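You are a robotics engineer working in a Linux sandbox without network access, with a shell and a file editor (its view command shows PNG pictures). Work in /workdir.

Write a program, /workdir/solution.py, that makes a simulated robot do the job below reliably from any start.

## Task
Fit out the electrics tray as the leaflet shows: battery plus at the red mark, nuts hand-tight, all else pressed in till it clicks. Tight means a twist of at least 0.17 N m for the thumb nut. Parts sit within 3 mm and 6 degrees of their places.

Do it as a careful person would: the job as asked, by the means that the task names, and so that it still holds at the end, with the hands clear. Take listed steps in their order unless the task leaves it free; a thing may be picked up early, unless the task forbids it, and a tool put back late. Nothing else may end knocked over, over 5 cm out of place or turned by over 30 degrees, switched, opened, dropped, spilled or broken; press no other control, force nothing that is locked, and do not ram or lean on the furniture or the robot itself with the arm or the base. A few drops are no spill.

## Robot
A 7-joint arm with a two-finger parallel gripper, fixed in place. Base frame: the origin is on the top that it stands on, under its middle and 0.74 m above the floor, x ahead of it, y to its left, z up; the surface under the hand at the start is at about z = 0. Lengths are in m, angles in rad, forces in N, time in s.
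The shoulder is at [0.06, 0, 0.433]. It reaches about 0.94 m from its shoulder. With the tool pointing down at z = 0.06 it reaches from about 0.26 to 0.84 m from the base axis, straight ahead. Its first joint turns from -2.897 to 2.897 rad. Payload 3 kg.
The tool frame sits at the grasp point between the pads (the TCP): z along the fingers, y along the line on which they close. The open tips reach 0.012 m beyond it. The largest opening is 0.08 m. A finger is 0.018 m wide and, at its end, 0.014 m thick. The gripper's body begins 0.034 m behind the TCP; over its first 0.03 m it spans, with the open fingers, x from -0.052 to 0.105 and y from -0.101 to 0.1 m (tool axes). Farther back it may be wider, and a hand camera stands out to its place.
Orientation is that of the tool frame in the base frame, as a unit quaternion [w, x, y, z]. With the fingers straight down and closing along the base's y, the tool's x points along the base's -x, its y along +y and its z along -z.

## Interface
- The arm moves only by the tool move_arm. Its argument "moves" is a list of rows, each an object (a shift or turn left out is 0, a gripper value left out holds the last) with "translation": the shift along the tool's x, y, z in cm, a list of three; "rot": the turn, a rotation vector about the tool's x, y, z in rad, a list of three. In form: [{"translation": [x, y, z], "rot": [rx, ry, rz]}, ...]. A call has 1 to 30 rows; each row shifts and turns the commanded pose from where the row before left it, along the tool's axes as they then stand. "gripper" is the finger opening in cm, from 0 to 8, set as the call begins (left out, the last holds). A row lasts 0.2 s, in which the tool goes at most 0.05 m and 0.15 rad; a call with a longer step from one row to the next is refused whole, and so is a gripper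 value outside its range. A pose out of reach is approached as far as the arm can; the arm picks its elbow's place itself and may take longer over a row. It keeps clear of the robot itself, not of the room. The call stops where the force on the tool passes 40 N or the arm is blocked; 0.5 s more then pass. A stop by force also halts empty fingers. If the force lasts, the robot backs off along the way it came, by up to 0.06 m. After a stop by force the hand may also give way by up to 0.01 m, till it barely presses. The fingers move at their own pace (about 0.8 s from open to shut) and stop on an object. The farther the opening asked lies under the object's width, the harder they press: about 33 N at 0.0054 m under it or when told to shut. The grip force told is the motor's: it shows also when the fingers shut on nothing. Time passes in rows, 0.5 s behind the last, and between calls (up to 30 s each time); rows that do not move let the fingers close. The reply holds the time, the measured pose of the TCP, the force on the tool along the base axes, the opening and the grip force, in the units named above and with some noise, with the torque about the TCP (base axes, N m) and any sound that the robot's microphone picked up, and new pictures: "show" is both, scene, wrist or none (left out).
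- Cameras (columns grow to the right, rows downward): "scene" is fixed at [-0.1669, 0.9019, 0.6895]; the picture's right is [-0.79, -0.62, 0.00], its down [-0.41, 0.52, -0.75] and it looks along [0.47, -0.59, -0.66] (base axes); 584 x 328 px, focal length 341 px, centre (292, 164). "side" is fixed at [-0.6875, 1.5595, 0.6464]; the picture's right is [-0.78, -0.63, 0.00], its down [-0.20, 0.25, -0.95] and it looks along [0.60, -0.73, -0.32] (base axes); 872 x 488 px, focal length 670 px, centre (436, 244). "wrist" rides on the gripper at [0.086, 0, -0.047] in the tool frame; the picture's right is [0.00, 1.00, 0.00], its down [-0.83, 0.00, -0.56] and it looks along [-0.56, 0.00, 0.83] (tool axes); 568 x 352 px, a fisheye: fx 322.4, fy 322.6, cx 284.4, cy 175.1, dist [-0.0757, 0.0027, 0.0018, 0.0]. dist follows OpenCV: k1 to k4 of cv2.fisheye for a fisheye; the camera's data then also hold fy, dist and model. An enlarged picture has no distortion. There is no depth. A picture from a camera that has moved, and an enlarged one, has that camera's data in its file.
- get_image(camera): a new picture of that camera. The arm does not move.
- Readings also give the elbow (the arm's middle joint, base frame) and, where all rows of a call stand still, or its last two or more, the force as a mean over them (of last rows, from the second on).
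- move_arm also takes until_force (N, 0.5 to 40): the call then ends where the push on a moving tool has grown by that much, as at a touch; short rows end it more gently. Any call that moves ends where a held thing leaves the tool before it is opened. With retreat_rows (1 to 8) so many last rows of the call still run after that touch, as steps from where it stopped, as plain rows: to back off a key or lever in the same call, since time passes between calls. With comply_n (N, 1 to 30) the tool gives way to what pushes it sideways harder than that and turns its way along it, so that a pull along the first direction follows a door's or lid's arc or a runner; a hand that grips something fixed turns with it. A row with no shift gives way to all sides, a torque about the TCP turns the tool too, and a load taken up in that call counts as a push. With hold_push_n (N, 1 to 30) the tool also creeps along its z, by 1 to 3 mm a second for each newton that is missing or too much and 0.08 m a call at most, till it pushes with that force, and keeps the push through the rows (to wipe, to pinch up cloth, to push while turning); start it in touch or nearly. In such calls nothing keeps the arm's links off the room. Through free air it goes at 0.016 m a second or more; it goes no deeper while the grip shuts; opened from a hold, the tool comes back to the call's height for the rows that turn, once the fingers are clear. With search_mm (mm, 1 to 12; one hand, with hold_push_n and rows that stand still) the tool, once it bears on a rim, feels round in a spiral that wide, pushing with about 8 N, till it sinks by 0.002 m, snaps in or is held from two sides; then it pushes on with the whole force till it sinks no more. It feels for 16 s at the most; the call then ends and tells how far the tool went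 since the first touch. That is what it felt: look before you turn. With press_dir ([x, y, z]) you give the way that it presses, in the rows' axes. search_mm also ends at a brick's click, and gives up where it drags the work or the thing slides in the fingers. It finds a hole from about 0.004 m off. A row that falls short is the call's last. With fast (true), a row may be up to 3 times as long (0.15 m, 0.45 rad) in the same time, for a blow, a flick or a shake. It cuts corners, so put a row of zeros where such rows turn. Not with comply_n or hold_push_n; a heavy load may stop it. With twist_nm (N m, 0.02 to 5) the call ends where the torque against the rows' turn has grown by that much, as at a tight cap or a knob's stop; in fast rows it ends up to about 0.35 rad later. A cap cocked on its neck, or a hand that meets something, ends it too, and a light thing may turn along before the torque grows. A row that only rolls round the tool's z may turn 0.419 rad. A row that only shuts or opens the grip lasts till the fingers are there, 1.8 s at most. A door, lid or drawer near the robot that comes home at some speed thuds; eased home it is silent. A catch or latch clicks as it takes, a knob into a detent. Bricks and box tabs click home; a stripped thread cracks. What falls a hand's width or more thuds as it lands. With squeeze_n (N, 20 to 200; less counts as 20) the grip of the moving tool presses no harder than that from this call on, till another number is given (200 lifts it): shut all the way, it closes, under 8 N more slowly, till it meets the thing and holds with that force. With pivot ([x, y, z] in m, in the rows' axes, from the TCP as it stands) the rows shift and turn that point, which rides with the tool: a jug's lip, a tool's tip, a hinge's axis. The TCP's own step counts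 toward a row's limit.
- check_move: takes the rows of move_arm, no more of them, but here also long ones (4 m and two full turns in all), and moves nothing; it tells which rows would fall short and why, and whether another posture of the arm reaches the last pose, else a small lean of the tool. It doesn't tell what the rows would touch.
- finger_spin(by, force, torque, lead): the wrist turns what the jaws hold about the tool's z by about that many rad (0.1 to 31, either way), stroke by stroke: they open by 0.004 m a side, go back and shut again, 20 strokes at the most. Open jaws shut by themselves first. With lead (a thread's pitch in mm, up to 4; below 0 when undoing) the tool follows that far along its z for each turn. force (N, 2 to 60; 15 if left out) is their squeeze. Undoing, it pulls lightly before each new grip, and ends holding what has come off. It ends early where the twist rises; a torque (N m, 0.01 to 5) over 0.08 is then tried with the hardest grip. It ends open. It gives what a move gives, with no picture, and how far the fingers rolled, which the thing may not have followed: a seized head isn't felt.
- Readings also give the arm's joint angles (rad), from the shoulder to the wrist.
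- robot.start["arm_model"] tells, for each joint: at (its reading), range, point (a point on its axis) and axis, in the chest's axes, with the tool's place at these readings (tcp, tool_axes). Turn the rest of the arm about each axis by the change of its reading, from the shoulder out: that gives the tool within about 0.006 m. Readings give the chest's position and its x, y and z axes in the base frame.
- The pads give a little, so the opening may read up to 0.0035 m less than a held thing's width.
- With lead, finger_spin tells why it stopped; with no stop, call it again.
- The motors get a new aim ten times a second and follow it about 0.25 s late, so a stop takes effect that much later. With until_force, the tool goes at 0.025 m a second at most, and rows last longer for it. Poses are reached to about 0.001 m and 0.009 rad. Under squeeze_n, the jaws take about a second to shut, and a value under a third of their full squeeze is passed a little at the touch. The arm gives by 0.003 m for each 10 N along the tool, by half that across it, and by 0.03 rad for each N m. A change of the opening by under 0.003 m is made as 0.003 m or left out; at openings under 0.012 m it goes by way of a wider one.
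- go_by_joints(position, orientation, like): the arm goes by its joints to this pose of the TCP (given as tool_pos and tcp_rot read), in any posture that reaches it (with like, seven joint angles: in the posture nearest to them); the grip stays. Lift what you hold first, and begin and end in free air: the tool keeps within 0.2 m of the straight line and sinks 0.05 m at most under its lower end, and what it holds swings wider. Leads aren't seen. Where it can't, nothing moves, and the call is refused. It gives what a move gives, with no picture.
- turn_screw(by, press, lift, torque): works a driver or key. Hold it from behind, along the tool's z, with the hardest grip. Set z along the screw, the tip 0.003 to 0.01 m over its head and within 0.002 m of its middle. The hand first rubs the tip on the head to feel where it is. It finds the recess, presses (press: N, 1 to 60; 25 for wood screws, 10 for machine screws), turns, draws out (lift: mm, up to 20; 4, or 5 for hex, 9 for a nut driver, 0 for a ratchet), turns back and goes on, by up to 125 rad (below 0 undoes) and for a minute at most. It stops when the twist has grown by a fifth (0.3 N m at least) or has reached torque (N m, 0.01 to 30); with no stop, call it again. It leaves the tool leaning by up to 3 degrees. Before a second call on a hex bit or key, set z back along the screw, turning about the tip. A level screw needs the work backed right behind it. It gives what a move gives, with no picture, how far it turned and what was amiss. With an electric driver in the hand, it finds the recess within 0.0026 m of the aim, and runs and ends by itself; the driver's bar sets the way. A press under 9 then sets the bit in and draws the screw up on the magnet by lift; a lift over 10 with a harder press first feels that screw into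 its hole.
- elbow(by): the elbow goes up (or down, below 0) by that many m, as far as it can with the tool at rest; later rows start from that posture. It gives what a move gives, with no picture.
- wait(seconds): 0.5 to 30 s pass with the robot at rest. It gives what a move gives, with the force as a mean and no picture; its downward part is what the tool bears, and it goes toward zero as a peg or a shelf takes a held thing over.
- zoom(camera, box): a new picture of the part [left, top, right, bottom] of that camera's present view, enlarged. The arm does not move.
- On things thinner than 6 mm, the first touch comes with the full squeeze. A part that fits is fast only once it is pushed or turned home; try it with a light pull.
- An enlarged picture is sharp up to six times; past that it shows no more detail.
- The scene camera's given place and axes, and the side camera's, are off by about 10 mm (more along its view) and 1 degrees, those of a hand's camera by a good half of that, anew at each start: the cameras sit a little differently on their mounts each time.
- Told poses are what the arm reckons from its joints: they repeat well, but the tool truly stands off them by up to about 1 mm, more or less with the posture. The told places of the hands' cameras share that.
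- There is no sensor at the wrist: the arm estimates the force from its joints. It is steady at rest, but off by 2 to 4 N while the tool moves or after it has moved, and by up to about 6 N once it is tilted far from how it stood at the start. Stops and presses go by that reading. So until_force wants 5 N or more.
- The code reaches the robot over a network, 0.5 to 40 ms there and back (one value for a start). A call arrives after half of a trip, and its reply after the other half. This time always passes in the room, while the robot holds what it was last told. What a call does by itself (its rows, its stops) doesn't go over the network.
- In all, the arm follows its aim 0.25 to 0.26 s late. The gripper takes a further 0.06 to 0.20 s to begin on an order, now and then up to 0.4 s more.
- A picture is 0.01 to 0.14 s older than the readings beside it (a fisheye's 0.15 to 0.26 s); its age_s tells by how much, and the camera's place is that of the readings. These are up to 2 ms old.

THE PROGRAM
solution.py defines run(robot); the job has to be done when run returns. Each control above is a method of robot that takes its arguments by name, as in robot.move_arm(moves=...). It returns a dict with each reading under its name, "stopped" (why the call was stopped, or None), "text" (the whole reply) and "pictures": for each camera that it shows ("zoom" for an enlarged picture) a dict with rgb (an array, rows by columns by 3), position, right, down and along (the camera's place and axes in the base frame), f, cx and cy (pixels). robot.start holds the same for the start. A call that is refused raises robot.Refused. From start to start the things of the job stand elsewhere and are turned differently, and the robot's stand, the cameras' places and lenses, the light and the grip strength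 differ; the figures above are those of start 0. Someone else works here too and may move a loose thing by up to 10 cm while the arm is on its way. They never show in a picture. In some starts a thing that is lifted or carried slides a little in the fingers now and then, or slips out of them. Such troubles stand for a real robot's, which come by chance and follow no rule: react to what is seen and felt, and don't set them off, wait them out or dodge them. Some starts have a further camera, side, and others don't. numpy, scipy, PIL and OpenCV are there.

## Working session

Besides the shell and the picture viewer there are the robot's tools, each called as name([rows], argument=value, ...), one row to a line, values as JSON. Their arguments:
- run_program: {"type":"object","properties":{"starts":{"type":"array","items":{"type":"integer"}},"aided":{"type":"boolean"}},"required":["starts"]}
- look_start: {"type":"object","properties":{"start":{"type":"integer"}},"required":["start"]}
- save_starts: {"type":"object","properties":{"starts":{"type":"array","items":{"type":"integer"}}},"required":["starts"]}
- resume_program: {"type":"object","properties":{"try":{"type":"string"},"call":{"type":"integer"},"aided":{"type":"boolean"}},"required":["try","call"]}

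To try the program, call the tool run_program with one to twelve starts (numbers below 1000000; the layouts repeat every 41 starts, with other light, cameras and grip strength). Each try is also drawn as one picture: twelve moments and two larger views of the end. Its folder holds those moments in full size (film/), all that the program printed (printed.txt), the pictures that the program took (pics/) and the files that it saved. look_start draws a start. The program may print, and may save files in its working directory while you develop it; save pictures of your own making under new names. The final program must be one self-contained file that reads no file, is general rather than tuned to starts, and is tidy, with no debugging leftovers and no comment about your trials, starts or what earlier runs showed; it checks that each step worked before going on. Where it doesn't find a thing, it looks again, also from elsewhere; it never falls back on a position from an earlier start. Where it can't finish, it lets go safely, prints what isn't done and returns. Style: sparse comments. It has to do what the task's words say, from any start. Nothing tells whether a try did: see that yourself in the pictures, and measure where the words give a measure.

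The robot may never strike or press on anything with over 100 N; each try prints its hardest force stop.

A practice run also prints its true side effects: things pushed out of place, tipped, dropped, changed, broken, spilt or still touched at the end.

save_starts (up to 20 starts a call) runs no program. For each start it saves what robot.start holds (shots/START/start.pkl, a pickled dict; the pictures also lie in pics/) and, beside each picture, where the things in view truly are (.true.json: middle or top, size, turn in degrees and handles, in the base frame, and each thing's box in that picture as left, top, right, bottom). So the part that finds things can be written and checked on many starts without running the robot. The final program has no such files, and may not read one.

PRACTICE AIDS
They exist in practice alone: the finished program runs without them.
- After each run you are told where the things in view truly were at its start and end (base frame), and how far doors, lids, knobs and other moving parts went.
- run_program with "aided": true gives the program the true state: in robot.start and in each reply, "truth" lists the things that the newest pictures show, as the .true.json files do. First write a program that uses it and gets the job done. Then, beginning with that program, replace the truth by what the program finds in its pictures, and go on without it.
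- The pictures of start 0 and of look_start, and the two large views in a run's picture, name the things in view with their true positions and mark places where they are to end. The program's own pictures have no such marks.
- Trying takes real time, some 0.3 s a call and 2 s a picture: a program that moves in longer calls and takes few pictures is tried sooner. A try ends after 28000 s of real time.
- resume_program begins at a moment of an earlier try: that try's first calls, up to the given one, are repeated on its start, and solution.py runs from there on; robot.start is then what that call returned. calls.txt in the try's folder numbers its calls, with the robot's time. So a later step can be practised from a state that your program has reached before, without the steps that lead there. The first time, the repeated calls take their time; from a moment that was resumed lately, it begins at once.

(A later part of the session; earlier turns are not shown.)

```bash
cd /workdir && ls && ls src dev runs
```

```text
dev
pics
runs
shots
solution.py
src
start0
viz
dev:
BP.pkl
ba.py
ba3.pkl
build.sh
collect.py
exp0.py
exp_jobs.py
handgrid.py
kin0.py
lib0.py
meas.py
mk.sh
pics3.pkl
rot.py
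sheet.py
stats.py
t1.py
t2.py
t3.py
t4.py
t5.py
t6.py
t7.py
tmp.pkl
truths.py
util.py

runs:
002_start1
005_start3
006_start3
007_start3
008_start3
009_start3
010_start3
011_start3
012_start3
013_start3
014_start3
015_start3
016_start3
017_start3
018_start3
019_start3
020_start4
020_start5
020_start6
021_start5
022_start5
023_start5
024_start5
025_start3
026_start3

src:
10_geometry.py
20_arm.py
30_seeing.py
40_bench.py
50_station.py
```

```bash
cd /workdir && cat src/10_geometry.py src/20_arm.py
```

```text
"""Fits out the electrics tray.

Lengths are in mm. Places are in the board's frame: its origin is on the table
under the middle of the tray, X runs to the right and Y towards the leaflet.
A part's origin is the middle of its foot, with z up as it is fitted.
"""
import itertools

import cv2
import numpy as np
from scipy.spatial.transform import Rotation

PI = np.pi
EYE = np.eye(3)
UP = EYE[2]
DOWN = np.diag([-1.0, 1.0, -1.0])
CORNERS = np.array(list(itertools.product((-1.0, 1.0), repeat=3)))


class Trouble(Exception):
    pass


# ---------------------------------------------------------------- geometry

def rot(axis, angle):
    angle = np.asarray(angle, float)
    R = np.zeros(angle.shape + (3, 3))
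    i, j = (axis + 1) % 3, (axis + 2) % 3
    R[..., axis, axis] = 1
    R[..., i, i] = R[..., j, j] = np.cos(angle)
    R[..., j, i] = np.sin(angle)
    R[..., i, j] = -np.sin(angle)
    return R


def spin(vector):
    return Rotation.from_rotvec(vector).as_matrix()


def spin_of(R):
    return Rotation.from_matrix(R).as_rotvec()


def pose(p=(0, 0, 0), R=EYE):
    p, R = np.asarray(p, float), np.asarray(R, float)
    T = np.zeros(np.broadcast_shapes(p.shape[:-1], R.shape[:-2]) + (4, 4))
    T[..., :3, :3], T[..., :3, 3], T[..., 3, 3] = R, p, 1
    return T


def inv(T):
    R = np.swapaxes(T[..., :3, :3], -1, -2)
    return pose(-(R @ T[..., :3, 3:])[..., 0], R)


def carry(T, points):
    return np.asarray(points, float) @ np.swapaxes(T[..., :3, :3], -1, -2) + T[..., None, :3, 3]


def shifted(T, by):
    return pose(T[..., :3, 3] + by, T[..., :3, :3])


def norm(v):
    return np.sqrt((np.asarray(v) ** 2).sum(-1))


def unit(v):
    return v / np.maximum(norm(v), 1e-9)[..., None]


def angle_between(a, b):
    return np.arccos(np.clip((a * b).sum(-1), -1, 1))


def around(n):
    return np.arange(n) * 2 * PI / n


class Boxes:
    """Oriented boxes: poses T and half sizes h."""

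    def __init__(self, T=(), h=()):
        self.T = np.reshape(T, (-1, 4, 4))
        self.h = np.reshape(h, (-1, 3))

    @staticmethod
    def span(x, y, z):
        lo, hi = np.transpose([x, y, z])
        return Boxes(pose((lo + hi) / 2), abs(hi - lo) / 2)

    @staticmethod
    def block(w, d, z, x=0, y=0):
        return Boxes.span((x - w / 2, x + w / 2), (y - d / 2, y + d / 2), z)

    @staticmethod
    def drum(d, z, x=0, y=0):
        T = pose((x, y, np.mean(z)), rot(2, around(8)[:4]))
        return Boxes(T, [(d / 2, d / 4.83, (z[1] - z[0]) / 2)] * 4)

    def __add__(self, other):
        return Boxes(np.r_[self.T, other.T], np.r_[self.h, other.h])

    def at(self, T):
        return Boxes(T @ self.T, self.h)

    def corners(self):
        return carry(self.T, CORNERS * self.h[:, None]).reshape(-1, 3)

    def local(self, points):
        R, c = self.T[:, :3, :3], self.T[:, :3, 3]
        flat = np.reshape(points, (-1, 3)) @ R.transpose(1, 0, 2).reshape(3, -1)
        return flat.reshape(np.shape(points)[:-1] + c.shape) - np.einsum('nij,ni->nj', R, c)

    def distance(self, points):
        return norm(np.maximum(abs(self.local(points)) - self.h, 0))

    def near(self, point, reach):
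        keep = self.distance(point) < reach
        return Boxes(self.T[keep], self.h[keep])

    def hide(self, points, eye, shrink=0.25):
        """Whether the sight line from each point to the eye passes through a box."""
        a = self.local(points)
        d = self.local(eye) - a
        d = np.where(abs(d) < 1e-9, 1e-9, d)
        h = np.maximum(self.h - shrink, 0.05)
        lo, hi = (-h - a) / d, (h - a) / d
        enter, leave = np.minimum(lo, hi).max(-1), np.maximum(lo, hi).min(-1)
        return ((enter < leave) & (leave > 0) & (enter < 1)).any(-1)


def separation(Ta, ha, Tb, hb):
    """The widest gap between pairs of boxes over their separating axes."""
    At = Ta[:, :3, :3].transpose(0, 2, 1)
    R = At @ Tb[:, :3, :3]
    t = (At @ (Tb[:, :3, 3:] - Ta[:, :3, 3:]))[..., 0]
    A = abs(R)
    gap = np.maximum((abs(t) - ha - (A * hb[:, None]).sum(2)).max(1),
                     (abs((R * t[..., None]).sum(1)) - hb - (A * ha[..., None]).sum(1)).max(1))
    for i, j in itertools.product(range(3), repeat=2):
        a, b, c, d = (i + 1) % 3, (i + 2) % 3, (j + 1) % 3, (j + 2) % 3
        length = np.sqrt(np.maximum(1 - R[:, i, j] ** 2, 1e-12))
        g = (abs(t[:, b] * R[:, a, j] - t[:, a] * R[:, b, j])
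             - ha[:, a] * A[:, b, j] - ha[:, b] * A[:, a, j] - hb[:, c] * A[:, i, d] - hb[:, d] * A[:, i, c])
        gap = np.where(length > 0.03, np.maximum(gap, g / length), gap)
    return gap


def clearance(movers, poses, obstacles, cap=12.0):
    """Gap of each moving box to the obstacles at each pose, up to cap."""
    poses = np.reshape(poses, (-1, 4, 4))
    gaps = np.full((len(poses), len(movers.h)), float(cap))
    if not gaps.size or not len(obstacles.h):
        return gaps
    for first in range(0, len(poses), 500):
        T = poses[first:first + 500, None] @ movers.T
        for m, h in enumerate(movers.h):
            centres = T[:, m, :3, 3]
            middle = centres.mean(0)
            close = obstacles.near(middle, norm(centres - middle).max() + norm(h) + cap)
            if not len(close.h):
                continue
            k, n = np.nonzero(close.distance(centres) < norm(h) + cap)
            if len(k):
                gap = separation(T[k, m], np.tile(h, (len(k), 1)), close.T[n], close.h[n])
                np.minimum.at(gaps[:, m], first + k, gap)
    return gaps


# ---------------------------------------------------------------- the arm

TIP = 12.0
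HAND = (Boxes.span((-21, 21), (-102, 102), (-70, -35))
        + Boxes.span((-31, 31), (-102, 102), (-118, -70))
        + Boxes.span((-46, 46), (-46, 46), (-165, -112))
        + Boxes.span((-54.5, -20), (-22, 22), (-87, -48.7))
        + Boxes(pose((92.5, 0, -69), rot(1, -0.598)), (13.5, 16, 12.8))
        + Boxes(pose((55, 0, -90), rot(1, -0.45)), (36, 14, 11)))


def fingers(shut, opening):
    """The room that the fingers take up between two openings; the tips come first."""
    a, b = shut / 2, opening / 2
    boxes = Boxes()
    for x, inner, outer, z in ((9, 0, 14, (-9, TIP)), (10, 2, 21, (-20, -9)), (10.5, 4, 27, (-36, -20))):
        for side in (-1, 1):
            boxes += Boxes.span((-x, x), (side * (a + inner), side * (b + outer)), z)
    return boxes


def tool(yaw, tilt=0.0):
    """Fingers down; a positive tilt lifts the camera."""
    return rot(2, yaw) @ rot(1, tilt) @ DOWN


class Joints:
    UPPER = np.array([82.5, 0, 316])
    FORE = np.array([-82.5, 0, 384])
    WRIST = np.array([-88.0, 0, 207])

    def __init__(self, start):
        self.lo, self.hi = np.transpose(start['arm_model']['range'])
        self.shoulder = np.array(start['chest position']) * 1000 + (60, 0, 0)

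    def chain(self, q):
        q = np.moveaxis(np.asarray(q, float), -1, 0)
        R3 = rot(2, q[0]) @ rot(1, q[1]) @ rot(2, q[2])
        R4 = R3 @ rot(1, q[3])
        R6 = R4 @ rot(2, q[4]) @ rot(1, q[5])
        elbow = self.shoulder + R3 @ self.UPPER
        wrist = elbow + R4 @ self.FORE
        return elbow, wrist, R4, R6, pose(wrist + R6 @ self.WRIST, R6 @ rot(2, q[6]))

    def forward(self, q):
        return self.chain(q)[-1]

    def balls(self, q):
        """Spheres round the forearm and the wrist."""
        elbow, wrist, R4, R6, _ = self.chain(q)
        centres = [elbow] + [wrist - R4[..., 2] * d for d in (300, 220, 150, 80)]
        centres += [wrist + R6 @ v for v in ((0, -45, 0), (0, 45, 0), (-88, 0, 0), (-88, 0, -35))]
        return np.stack(centres, -2), np.array([85, 70, 68, 78, 88, 60, 60, 55, 50])

    def postures(self, T):
        """All joint settings that reach T, sampled along the last joint."""
        q7 = np.linspace(self.lo[6], self.hi[6], 360)
        R6 = T[:3, :3] @ rot(2, -q7)
        v = T[:3, 3] - R6 @ self.WRIST - self.shoulder
        a, b = norm(self.UPPER), norm(self.FORE)
        with np.errstate(invalid='ignore'):
            q4 = np.arccos(((v * v).sum(1) - a * a - b * b) / (2 * a * b))
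            q4 += np.arccos(self.UPPER @ self.FORE / a / b)
            w = rot(1, -q4) @ self.UPPER + self.FORE
            v6 = np.einsum('nji,nj->ni', R6, v)
            q5 = np.arcsin(-v6[:, 1] / w[:, 0])
        q5 = np.stack([q5, np.sign(q5) * PI - q5])
        q6 = (np.arctan2(w[:, 0] * np.cos(q5), w[:, 2]) - np.arctan2(v6[:, 0], v6[:, 2]) + 2) % (2 * PI) - 2
        R3 = R6 @ rot(1, -q6) @ rot(2, -q5) @ rot(1, -q4)
        k = np.array([1, -1])[:, None, None]
        q = np.stack(np.broadcast_arrays(
            np.arctan2(k * R3[..., 1, 2], k * R3[..., 0, 2]), k * np.arccos(np.clip(R3[..., 2, 2], -1, 1)),
            np.arctan2(k * R3[..., 2, 1], -k * R3[..., 2, 0]), q4, q5, q6, q7), -1).reshape(-1, 7)
        return q[self.slack(q) > 0.04]

    def slack(self, q):
        return np.minimum(q - self.lo, self.hi - q).min(-1)

    def strain(self, q):
        tight = np.maximum(0.25 - np.minimum(q - self.lo, self.hi - q), 0)
        return (0.3 * q[..., 2] ** 2 + (np.sin(q[..., 1]) * np.sin(q[..., 2])) ** 2 + 0.06 * q[..., 4] ** 2
                + 20 * (tight ** 2).sum(-1) + 4 * np.maximum(0.8 - q[..., 3], 0))

    def follow(self, q, T):
        """The posture that the arm slides into from q on a short straight way to T."""
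        q = np.array(q, float)
        for _ in range(25):
            F = self.forward(q + np.r_[np.zeros((1, 7)), 1e-4 * np.eye(7)])
            F = np.r_[F, T[None]]
            d = np.c_[(F[1:, :3, 3] - F[0, :3, 3]) / 300, spin_of(F[1:, :3, :3] @ F[0, :3, :3].T)]
            J, error = d[:7].T / 1e-4, d[7]
            if norm(error) < 3e-4:
                return q
            step = J.T @ np.linalg.solve(J @ J.T + 1e-4 * np.eye(6), error)
            q += step * min(1, 0.2 / abs(step).max())
        return None


class Arm:
    """The robot's controls, with poses in the board's frame."""

    def __init__(self, robot):
        self.robot = robot
        self.joints = Joints(robot.start)
        self.base = np.eye(4)
        self.sounds = []
        self.read(robot.start)
        self.aim = self.told

    def read(self, reply):
        w, x, y, z = reply['tcp_rot']
        self.told = pose(np.array(reply['tool_pos']) * 1000, Rotation.from_quat([x, y, z, w]).as_matrix())
        self.q = np.array(reply['joint angles'])
        self.width = reply['grip_width'] * 1000
        self.effort = np.array(reply['ft_force'])
        self.text = reply['text']
        self.stopped = bool(reply['stopped'])
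        self.sounds += [line[6:] for line in self.text.split('\n') if line.startswith('heard:')]

    @property
    def T(self):
        return self.base @ self.told

    @property
    def goal(self):
        return self.base @ self.aim

    @property
    def force(self):
        return self.base[:3, :3] @ self.effort

    def rows(self, T, step, turn=0.14):
        move = inv(self.goal) @ T
        twist = spin_of(move[:3, :3])
        n = int(max(1, np.ceil(norm(move[:3, 3]) / step), np.ceil(norm(twist) / turn)))
        return [{'translation': (spin(-twist * i / n) @ move[:3, 3] / n / 10).tolist(),
                 'rot': (twist / n).tolist()} for i in range(n)]

    def reaches(self, T):
        return 'fall short' not in self.robot.check_move(moves=self.rows(T, 20)[:30])['text']

    def line(self, T, step=40.0, **options):
        """Moves straight to T and tells whether it got there without a stop."""
        rows = self.rows(T, step)
        for first in range(0, len(rows), 30):
            self.read(self.robot.move_arm(moves=rows[first:first + 30], **options))
            if self.stopped or 'commanded pose' in self.text or 'fell short' in self.text:
                self.aim = self.told
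                return False
        self.aim = inv(self.base) @ T
        if 'hold_push_n' in options or norm(self.aim[:3, 3] - self.told[:3, 3]) > 14:
            self.aim = self.told
            return False
        return True

    def nudge(self, by, step=40.0, **options):
        return self.line(shifted(self.goal, by), step, **options)

    def grip(self, opening):
        self.read(self.robot.move_arm(moves=[{}], gripper=float(np.clip(opening, 0, 80)) / 10))

    def rest(self, seconds=0.5):
        self.read(self.robot.wait(seconds=seconds))

    def swing(self, q, T=None, depth=0):
        """Goes by the joints; a refused way is taken in halves."""
        target = self.joints.forward(q) if T is None else inv(self.base) @ T
        x, y, z, w = Rotation.from_matrix(target[:3, :3]).as_quat().tolist()
        try:
            self.read(self.robot.go_by_joints(position=(target[:3, 3] / 1000).tolist(), orientation=[w, x, y, z],
                                              like=np.asarray(q).tolist()))
        except self.robot.Refused as refusal:
            if depth > 2:
                raise Trouble('the arm found no way: %s' % refusal)
            self.swing((self.q + q) / 2, None, depth + 1)
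            return self.swing(q, T, depth + 1)
        self.aim = target
        if self.stopped or norm(target[:3, 3] - self.told[:3, 3]) > 6:
            self.aim = self.told
            raise Trouble('the arm was stopped on its way')
```

```bash
cd /workdir && cat src/30_seeing.py src/40_bench.py
```

```text
# ---------------------------------------------------------------- seeing

class Shape:
    """Sample points on the edges of boxes and turned solids."""
    CREASE, SMOOTH, FLAT = range(3)

    def __init__(self, step):
        self.step = step
        self.solids = Boxes()
        self.p, self.t, self.n1, self.n2, self.out = (np.zeros((0, 3)) for _ in range(5))
        self.kind, self.toned, self.weight, self.fillet = (np.zeros(0) for _ in range(4))

    def add(self, p, **columns):
        self.p = np.r_[self.p, p]
        for name, value in columns.items():
            old = getattr(self, name)
            setattr(self, name, np.r_[old, np.broadcast_to(value, (len(p),) + old.shape[1:])])

    def edge(self, a, b, n1, n2, out, kind, toned, weight=1.0, fillet=0.0):
        length = norm(b - a)
        n = max(1, int(round(length / self.step)))
        self.add(a + np.outer((np.arange(n) + 0.5) / n, b - a), t=unit(b - a), n1=n1, n2=n2, out=out,
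                 kind=kind, toned=toned, weight=weight * length / n, fillet=fillet)

    def box(self, w, d, z, x=0, y=0, toned=True, weight=1.0, fillet=0.0):
        box = Boxes.block(w, d, z, x, y)
        c, h = box.T[0, :3, 3], box.h[0] - fillet
        for k, s1, s2 in itertools.product(range(3), (-1, 1), (-1, 1)):
            n1, n2 = s1 * EYE[(k + 1) % 3], s2 * EYE[(k + 2) % 3]
            if h[k] > 0.8:
                middle, half = c + (n1 + n2) * h, EYE[k] * h
                self.edge(middle - half, middle + half, n1, n2, unit(n1 + n2), self.CREASE, toned, weight, fillet)
        self.solids += Boxes(box.T, box.h - 1.1 * fillet)
        return self

    def patch(self, w, h, centre, across=EYE[0], normal=UP, toned=True):
        u, v, c = np.array(across, float), np.cross(normal, across), np.array(centre, float)
        for out, far, side in ((u, w, v * h), (-u, w, v * h), (v, h, u * w), (-v, h, u * w)):
            self.edge(c + (out * far - side) / 2, c + (out * far + side) / 2, normal, normal, out, self.FLAT, toned)
        return self

    def circle(self, r, z, x, y, n1, n2, kind, toned, weight=1.0):
        a = around(max(12, int(2 * PI * r / self.step)))
        radial = np.c_[np.cos(a), np.sin(a), 0 * a]
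        n1, n2 = (radial * n[0] + UP * n[1] for n in (n1, n2))
        self.add(radial * r + (x, y, z), t=np.cross(UP, radial), n1=n1, n2=n2,
                 out=radial if kind == self.FLAT else unit(n1 + n2), kind=kind, toned=toned,
                 weight=weight * 2 * PI * r / len(a), fillet=0)

    def ring(self, d, z, x=0, y=0, facing=1, toned=False, weight=1.0):
        self.circle(d / 2, z, x, y, (0, facing), (0, facing), self.FLAT, toned, weight)
        return self

    def turned(self, profile, x=0, y=0, toned=True):
        """A solid of revolution; the profile lists (diameter, z) from the foot up."""
        rz = np.array(profile, float) / (2, 1)
        normals = [(0, -1)] + [unit(np.array([v[1], -v[0]])) for v in np.diff(rz, axis=0)] + [(0, 1)]
        for i, (r, z) in enumerate(rz):
            self.circle(r, z, x, y, normals[i], normals[i + 1], self.CREASE, toned)
        for (r, z0), (r1, z1) in zip(rz, rz[1:]):
            if r == r1:
                self.solids += Boxes.drum(1.84 * r, (z0, z1), x, y)
                for a in around(32):
                    n, n1, n2 = rot(2, a + np.array([0, -PI / 32, PI / 32]))[:, :, 0]
                    self.edge(n * r + (x, y, z0), n * r + (x, y, z1), n1, n2, n, self.SMOOTH, toned)
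        return self

    def seen_from(self, eye):
        """Which samples show from the eye (or from each of several), and which lie on the outline."""
        sight = eye[..., None, :] - self.p
        a, b = (sight * self.n1).sum(-1) > 0, (sight * self.n2).sum(-1) > 0
        shown = np.where(self.kind == self.SMOOTH, a != b, a | b)
        index = np.nonzero(shown)
        eyes = np.broadcast_to(eye[..., None, :], sight.shape)[index]
        shown[index] = ~self.solids.hide(self.p[index[-1]], eyes)
        return shown, (a != b) | (self.kind == self.FLAT)


def sample(image, uv):
    uv = uv.astype(np.float32)
    flat = uv.reshape(len(uv), -1, 2)
    return cv2.remap(image, flat, None, cv2.INTER_LINEAR, borderMode=cv2.BORDER_REPLICATE).reshape(
        uv.shape[:-1] + image.shape[2:])


class View:
    """Enlarged wrist pictures from one place, joined into one pinhole picture."""

    def __init__(self, pictures, told, opening):
        first = pictures[0]
        self.told, self.opening = told, opening
        axes = Rotation.from_matrix(np.transpose([first['right'], first['down'], first['along']])).as_matrix()
        self.mount = pose(np.array(first['position']) * 1000, axes)
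        self.f = min(p['f'] for p in pictures)
        frames = np.array([(np.array([[0, 0], p['rgb'].shape[1::-1]]) - (p['cx'], p['cy'])) / p['f']
                           for p in pictures]) * self.f
        corner = frames[:, 0].min(0)
        size = tuple(int(v) for v in np.round(frames[:, 1].max(0) - corner))
        self.c = -corner - 0.5
        total, weight = np.zeros(size[::-1] + (3,), np.float32), np.zeros(size[::-1], np.float32)
        for p, frame in zip(pictures, frames):
            k = self.f / p['f']
            M = np.c_[np.eye(2) * k, frame[0] - corner + 0.5 * k - 0.5]
            ramps = [np.minimum(np.arange(n) + 1, n - np.arange(n)) for n in p['rgb'].shape[:2]]
            w = cv2.warpAffine(np.outer(*ramps).astype(np.float32), M, size)
            total += cv2.warpAffine(p['rgb'], M, size, borderMode=cv2.BORDER_REPLICATE) * w[..., None]
            weight += w
        self.valid = (weight > 0).astype(np.uint8)
        self.rgb = (total / np.maximum(weight, 1e-6)[..., None] + 0.5).astype(np.uint8)
        self.T = self.mount
        self.blockers = Boxes()

    @property
    def eye(self):
        return self.T[:3, 3]

    def pixel(self, points):
        """Pixels of points that are given in the camera's frame."""
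        return points[..., :2] / np.maximum(points[..., 2:], 1) * self.f + self.c

    def project(self, points):
        return self.pixel(carry(inv(self.T), points))

    def holds(self, uv):
        size = np.array(self.valid.shape[::-1])
        i = np.clip(uv, 0, size - 1).astype(int)
        return ((uv > 2) & (uv < size - 3)).all(-1) & (self.valid[i[..., 1], i[..., 0]] > 0)

    def on_level(self, uv, z):
        rays = np.c_[(np.reshape(uv, (-1, 2)) - self.c) / self.f, np.ones(np.size(uv) // 2)] @ self.T[:3, :3].T
        return self.eye + rays * ((z - self.eye[2]) / rays[:, 2])[:, None]

    def plan(self, xs, ys, z):
        """The picture laid flat on the level z, and where it is valid."""
        X, Y = np.meshgrid(xs, ys)
        uv = self.project(np.stack([X, Y, np.broadcast_to(z, X.shape)], -1))
        return sample(self.rgb, uv), self.holds(uv)


class Patch:
    """The piece of a view round one thing, at a fixed number of mm to a pixel."""
    BINS = 8

    def __init__(self, view, centre, radius, tone, grain=0.3, blockers=Boxes()):
        self.view = view
        self.blockers = (view.blockers + blockers)
        middle = carry(inv(view.T), [centre])[0]
        scale = min(1.0, middle[2] / view.f / grain)
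        half = radius * view.f * norm(middle) / middle[2] ** 2
        size = view.rgb.shape[1::-1]
        lo = np.clip(view.pixel(middle) - half, 0, np.subtract(size, 8)).astype(int)
        hi = np.maximum(np.clip(view.pixel(middle) + half, 0, size).astype(int), lo + 8)
        rgb = view.rgb[lo[1]:hi[1], lo[0]:hi[0]].astype(np.float32)
        rgb = cv2.resize(rgb, None, fx=scale, fy=scale, interpolation=cv2.INTER_AREA) if scale < 0.95 else rgb
        scale = scale if scale < 0.95 else 1.0
        self.lo, self.scale = lo, scale
        self.f, self.c = view.f * scale, (view.c + 0.5 - lo) * scale - 0.5
        self.grain = middle[2] / self.f
        self.rgb = cv2.GaussianBlur(rgb, (0, 0), 0.7)
        self.image = np.dstack([np.log(self.rgb + 14), tone(self.rgb)]).astype(np.float32)
        self.maps = {}

    def pixel(self, points):
        return points[..., :2] / np.maximum(points[..., 2:], 1) * self.f + self.c

    def outline(self, shape, M, index, rim):
        """Camera-frame points and outward picture normals of samples; M takes the shape to the camera."""
        R = np.swapaxes(M[..., :3, :3], -1, -2)
        p, t, out = shape.p[index] @ R + M[..., None, :3, 3], shape.t[index] @ R, shape.out[index] @ R
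        n = unit(np.cross(t, p))
        n *= np.where((n * out).sum(-1) < 0, -1, 1)[..., None]
        p = p + np.where(rim[..., None], n, out) * shape.fillet[index][:, None]
        return p, unit(n[..., :2]), norm(np.cross(t, unit(p)))

    def open_to_view(self, p):
        uv = self.pixel(p)
        inside = ((uv > 1) & (uv < np.array(self.image.shape[1::-1]) - 2)).all(-1)
        return inside & self.view.holds(self.view.pixel(p))

    def marks(self, shape, M, reach):
        """For each sample that shows, the nearest good edge along its normal."""
        shown, rim = shape.seen_from(inv(M)[:3, 3])
        index = np.nonzero(shown)[0]
        p, n, length = self.outline(shape, M, index, rim[index])
        keep = self.open_to_view(p)
        if len(self.blockers.h):
            keep &= ~self.blockers.hide(carry(self.view.T, p), self.view.eye, 0.4)
        if keep.sum() < 2:
            return None
        index, p, n, length = index[keep], p[keep], n[keep], length[keep]
        span = max(1, int(round(reach / self.grain)))
        s = np.arange(-span - 2, span + 3)
        line = self.pixel(p)[:, None] + n[:, None] * s[:, None]
        along = n[:, None, ::-1] * (1, -1)
        profile = sum(sample(self.image, line + along * k) for k in (-1.5, 0, 1.5)) / 3
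        slope = (profile[:, 2:] - profile[:, :-2]) / 2
        plain, toned = norm(slope[..., :3]), -slope[..., 3]
        signed = (rim[index] & (shape.toned[index] > 0))[:, None]
        strength = np.where(signed, 0.3 * plain + np.maximum(toned, 0), plain)
        left, mid, right = strength[:, :-2], strength[:, 1:-1], strength[:, 2:]
        quality = mid ** 2 / (mid ** 2 + 0.03 ** 2) * ((mid >= left) & (mid >= right))
        best = (quality * np.sqrt(mid / mid.max(1, keepdims=True).clip(1e-6))
                * np.exp(-0.7 * (s[2:-2] / span) ** 2)).argmax(1)
        a, b, c, quality = (v[np.arange(len(p)), best] for v in (left, mid, right, quality))
        offset = s[2:-2][best] + np.clip(0.5 * (c - a) / np.maximum(2 * b - a - c, 1e-6), -0.5, 0.5)
        weight = shape.weight[index] * length * np.where(signed[:, 0], 1, 0.5)
        return dict(p=carry(inv(M), p), n=n, at=(self.pixel(p) * n).sum(1) + offset, mm=p[:, 2] / self.f,
                    offset=offset, quality=quality, weight=weight, signed=signed[:, 0])

    def edge_maps(self, slack):
        """Edge evidence by direction, spread over slack mm: plain first, then by the fall of the tone."""
        if slack not in self.maps:
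            gx, gy = (cv2.Sobel(self.image, -1, *d, scale=0.125) for d in ((1, 0), (0, 1)))
            energy = (gx[..., :3] ** 2 + gy[..., :3] ** 2).sum(2)
            fall = gx[..., 3] ** 2 + gy[..., 3] ** 2
            plain, toned = [], []
            for a in around(2 * self.BINS):
                d = gx * np.float32(np.cos(a)) + gy * np.float32(np.sin(a))
                if a < PI - 0.01:
                    e = (d[..., :3] ** 2).sum(2)
                    plain.append((e / (energy + 1e-6)) ** 4 * e / (e + 0.04 ** 2))
                e = np.maximum(-d[..., 3], 0) ** 2
                toned.append((e / (fall + 1e-6)) ** 4 * e / (e + 0.06 ** 2))
            r = max(1, int(round(slack / self.grain * 0.6)))
            disc = cv2.getStructuringElement(cv2.MORPH_ELLIPSE, (2 * r + 1, 2 * r + 1))
            maps = np.array([cv2.GaussianBlur(cv2.dilate(cv2.GaussianBlur(m, (0, 0), 0.8), disc), (0, 0), 0.6 * r)
                             for m in plain + toned])
            plain, toned = maps[:self.BINS], maps[self.BINS:]
            plain = np.tile(plain - 0.5 * plain.mean(0), (2, 1, 1))
            maps = np.r_[plain, 0.35 * plain + toned - 0.5 * toned.mean(0)]
            maps[:, [0, -1]] = maps[:, :, [0, -1]] = 0.15
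            self.maps[slack] = maps
        return self.maps[slack]

    def sweep(self, shape, poses, shifts, slack):
        """Edge evidence for every pose at every shift."""
        maps = self.edge_maps(slack)
        _, rows, columns = maps.shape
        M = inv(self.view.T) @ poses
        shown, rim = shape.seen_from(inv(M)[:, :3, 3])
        p, n, length = self.outline(shape, M, slice(None), rim)
        signed = rim & (shape.toned > 0)
        layer = np.round(np.arctan2(n[..., 1], n[..., 0]) * self.BINS / PI).astype(int) % (2 * self.BINS)
        layer = (layer + 2 * self.BINS * signed) * rows * columns
        weight = shape.weight * length * np.where(signed, 1, 0.5)
        owner = np.nonzero(shown)[0]
        p, layer, weight = p[shown].astype(np.float32), layer[shown], weight[shown]
        scores = np.zeros((len(poses), len(shifts)))
        for j, (dx, dy, dz) in enumerate((shifts @ self.view.T[:3, :3]).astype(np.float32)):
            k = np.float32(self.f) / (p[:, 2] + dz)
            u = np.clip((p[:, 0] + dx) * k + np.float32(self.c[0] + 0.5), 0, columns - 1).astype(np.int32)
            v = np.clip((p[:, 1] + dy) * k + np.float32(self.c[1] + 0.5), 0, rows - 1).astype(np.int32)
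            scores[:, j] = np.bincount(owner, (maps.take(layer + v * columns + u) - 0.2) * weight, len(poses))
        return scores


def align(shape, patches, place, spread, reaches, x=None):
    """Adjusts the numbers x, each expected within its spread, till the shape's edges meet the pictures'.

    place(x) gives the shape's pose in each patch's camera frame."""
    spread = np.array(spread, float)
    x = np.zeros(len(spread)) if x is None else np.array(x, float)
    for reach in reaches:
        found = [(i, patch, patch.marks(shape, M, reach)) for i, (patch, M) in enumerate(zip(patches, place(x)))]
        found = [item for item in found if item[2]]
        if not found:
            break

        def misses(x):
            M = place(x)
            return np.concatenate([((patch.pixel(carry(M[i], m['p'])) * m['n']).sum(1) - m['at']) * m['mm']
                                   for i, patch, m in found])

        trust = np.concatenate([m['quality'] * m['weight'] for _, _, m in found]) / 8
        r = misses(x)
        J = np.transpose([(misses(x + d) - r) * 1e3 for d in np.diag(spread * 1e-3)])
        step = np.zeros(len(x))
        for sigma in np.maximum(reach * np.array([1, 0.5, 0.35, 0.25]), 0.12):
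            w = trust / sigma ** 2 / (1 + ((r + J @ step) / sigma) ** 2) ** 1.5
            step = np.linalg.solve(J.T * w @ J + np.eye(len(x)), -(J.T * w @ r) - x / spread)
        x = x + step * spread
    return x


def moved(T, x, centre):
    """T shifted by x[:3] and turned by x[3:] about one of its own points."""
    R = spin(x[3:6]) @ T[:3, :3]
    return pose(T[:3, 3] + x[:3] + (T[:3, :3] - R) @ centre, R)


def fit(shape, patches, T, spread, reaches, centre=np.zeros(3)):
    cameras = inv(np.array([patch.view.T for patch in patches]))
    return moved(T, align(shape, patches, lambda x: cameras @ moved(T, x, centre), spread, reaches), centre)


def support(shape, patches, T):
    """The length of edge that the pictures confirm at this pose, and the length that should show."""
    good = due = 0.0
    for patch in patches:
        m = patch.marks(shape, inv(patch.view.T) @ T, 0.7)
        if m:
            good += (m['weight'] * m['quality'] / (1 + (m['offset'] * m['mm'] / 0.45) ** 4)).sum()
            due += m['weight'].sum()
    return good, due


def grid(*axes):
    return np.array(list(itertools.product(*axes)), float)


def steps(reach, step):
    return np.arange(-round(reach / step), round(reach / step) + 1) * step


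def brightness(rgb):
    return np.log(rgb.max(-1) + 14)


# ---------------------------------------------------------------- the bench

BOARD_TOP, PLATE_TOP = 9.0, 25.0
FUSE_SOCKETS = [(-108 + 20 * i, -48, 12.1, 26.1, 35) for i in range(6)]
SOCKETS = FUSE_SOCKETS + [(-100, 4, 37.2, 31.2, 40.6), (-35, 4, 37.2, 31.2, 40.6),
                          (95, -40, 29.1, 29.1, 37), (95, 58, 37.1, 21.1, 37)]
ROUND_SOCKET = (30, 4, 36, 40.5)
STUDS = [(-115, 67), (25, 67)]
STUD_TOP = 131.0
LABELS = [(x, -77, 16.5, 12.6) for x, *_ in FUSE_SOCKETS] + [(-120, 42, 22.4, 22.4)]
HOLDERS = ([(180 + 31 * i, -10, 13, 27, 19) for i in range(6)]
           + [(190, 50, 39, 33, 24), (255, 50, 39, 33, 24), (205, 115, 39, 23, 21), (300, 115, 31, 31, 21)])
ROUND_HOLDER = (320, 50, 38, 24)


def walls(x, y, w, d, top, foot, thick=3.0):
    boxes = Boxes()
    for s in (-0.5, 0.5):
        boxes += Boxes.block(thick, d, (foot, top), x + s * (w - thick), y)
        boxes += Boxes.block(w, thick, (foot, top), x, y + s * (d - thick))
    return boxes


def round_wall(x, y, d, top, foot):
    R = rot(2, around(12))
    return Boxes(pose(R[:, :, 0] * (d / 2 - 1.5) + (x, y, (top + foot) / 2), R), [(1.5, d / 7.5, (top - foot) / 2)] * 12)


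GROUND = (Boxes.span((-570, 600), (-355, 445), (-40, 0))
          + Boxes.span((-360, 360), (-110, 160), (-5, BOARD_TOP))
          + Boxes.block(290, 200, (0, 18)) + Boxes.block(280, 190, (0, PLATE_TOP)))
FITTINGS = sum([walls(*s, PLATE_TOP) for s in SOCKETS] + [walls(*h, BOARD_TOP) for h in HOLDERS]
               + [Boxes.block(6, 6, (PLATE_TOP, STUD_TOP), *s) for s in STUDS]
               + [Boxes.block(6, 30, (PLATE_TOP, 33), -58 + s, -48) for s in (-61, 61)]
               + [Boxes.block(6, 30, (BOARD_TOP, 16), -265 + s, 40) for s in (-45, 45)],
               Boxes.span((-360, 360), (152, 160), (0, 23)) + walls(-45, 58, 122, 47, 49, PLATE_TOP)
               + round_wall(*ROUND_SOCKET, PLATE_TOP) + round_wall(*ROUND_HOLDER, BOARD_TOP))
ROOM = (Boxes(pose((0, 333.5, 119), rot(0, -0.524)), (213, 30, 156))
        + Boxes.span((-900, 900), (440, 600), (0, 1500)) + Boxes.span((600, 1100), (-360, 440), (0, 130)))
STAND = (Boxes.span((-260, 144), (-131, 216), (66, 98)) + Boxes.drum(190, (98, 250), 40, 0)
         + Boxes.drum(170, (250, 520), 60, 0) + Boxes.block(90, 90, (66, 1200), -170, 170))


def tray_shape(step):
    shape = Shape(step)
    for x, y, w, d, top in SOCKETS:
        shape.box(w, d, (PLATE_TOP, top), x, y)
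    x, y, d, top = ROUND_SOCKET
    shape.turned([(d, PLATE_TOP), (d, top)], x, y)
    for x, y, w, d in LABELS:
        shape.patch(w, d, (x, y, PLATE_TOP))
    return shape


TRAY, ROUGH_TRAY = tray_shape(4), tray_shape(9)
TRAY_MIDDLE = np.array([-10, -10, 30.0])


def tray_candidates(view, count=4):
    """Likely poses of the tray in a view from high above, best first."""
    grain = 4.0
    centre = view.on_level(np.array(view.rgb.shape[1::-1]) / 2, 30)[0]
    xs, ys = centre[0] + steps(700, grain), centre[1] + steps(700, grain)
    rgb, valid = view.plan(xs, ys, 30)
    image = brightness(rgb.astype(np.float32))
    image[~valid] = np.median(image[valid])
    image = cv2.GaussianBlur(image, (0, 0), 1.0)
    model = np.ones((440, 440), np.float32)
    model[120:320, 75:365] = 0
    x, y, d, _ = ROUND_SOCKET
    cv2.circle(model, (220 + x, 220 + y), 17, 1.6, 3)
    for level, thickness, marks in ((1.6, 3, SOCKETS), (1.3, -1, LABELS)):
        for x, y, w, d, *_ in marks:
            a, b = (np.round(220 + np.array([x, y]) + s * np.array([w - 2, d - 2]) / 2).astype(int) for s in (-1, 1))
            cv2.rectangle(model, tuple(a.tolist()), tuple(b.tolist()), level, thickness)
    model = cv2.GaussianBlur(model, (0, 0), grain)
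    X, Y = np.meshgrid(*[steps(184, grain)] * 2)
    found = []
    for yaw in around(120):
        uv = np.stack([X, Y], -1) @ rot(2, yaw)[:2, :2]
        mask = (abs(uv) < (157, 110)).all(-1)
        template = sample(model, uv + 220)
        template = ((template - template[mask].mean()) * mask).astype(np.float32)
        mask = mask.astype(np.float32)
        total, squares = (cv2.matchTemplate(v, mask, cv2.TM_CCORR) for v in (image, image ** 2))
        spread = np.sqrt(np.maximum(squares - total ** 2 / mask.sum(), 0.03 * mask.sum()))
        score = cv2.matchTemplate(image, template, cv2.TM_CCORR) / spread / np.linalg.norm(template)
        i, j = np.unravel_index(score.argmax(), score.shape)
        found.append((score[i, j], pose((xs[j + len(X) // 2], ys[i + len(X) // 2], 0), rot(2, yaw))))
    best = []
    for score, T in sorted(found, key=lambda item: -item[0]):
        if all(abs(T - other)[:3, :3].max() > 0.3 for _, other in best):
            best.append((score, T))
    return best[:count]


def tray_in(view, T, reach=21, blockers=Boxes()):
    """The tray's pose near T in one view, and the share of its edges that the picture confirms."""
    centre = carry(T, [TRAY_MIDDLE])[0]
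    patch = Patch(view, centre, 170, brightness, 0.5, blockers)
    sight = unit(centre - view.eye)
    for slack, far, turn in ((3, reach, 0.06), (1.5, 3, 0.015)):
        poses = np.array([moved(T, np.r_[sight * depth, 0, 0, yaw], TRAY_MIDDLE)
                          for yaw in steps(turn, slack / 150) for depth in steps(far * 0.8, 2 * slack)])
        shifts = grid(steps(far, slack), steps(far, slack), [0])
        scores = patch.sweep(ROUGH_TRAY, poses, shifts, slack)
        i, j = np.unravel_index(scores.argmax(), scores.shape)
        T = shifted(poses[i], shifts[j])
    T = fit(TRAY, [patch], T, [8, 8, 8, 0.02, 0.02, 0.02], (2.5, 1.5, 1, 0.6), TRAY_MIDDLE)
    good, due = support(TRAY, [patch], T)
    return T, good / max(due, 300)
```

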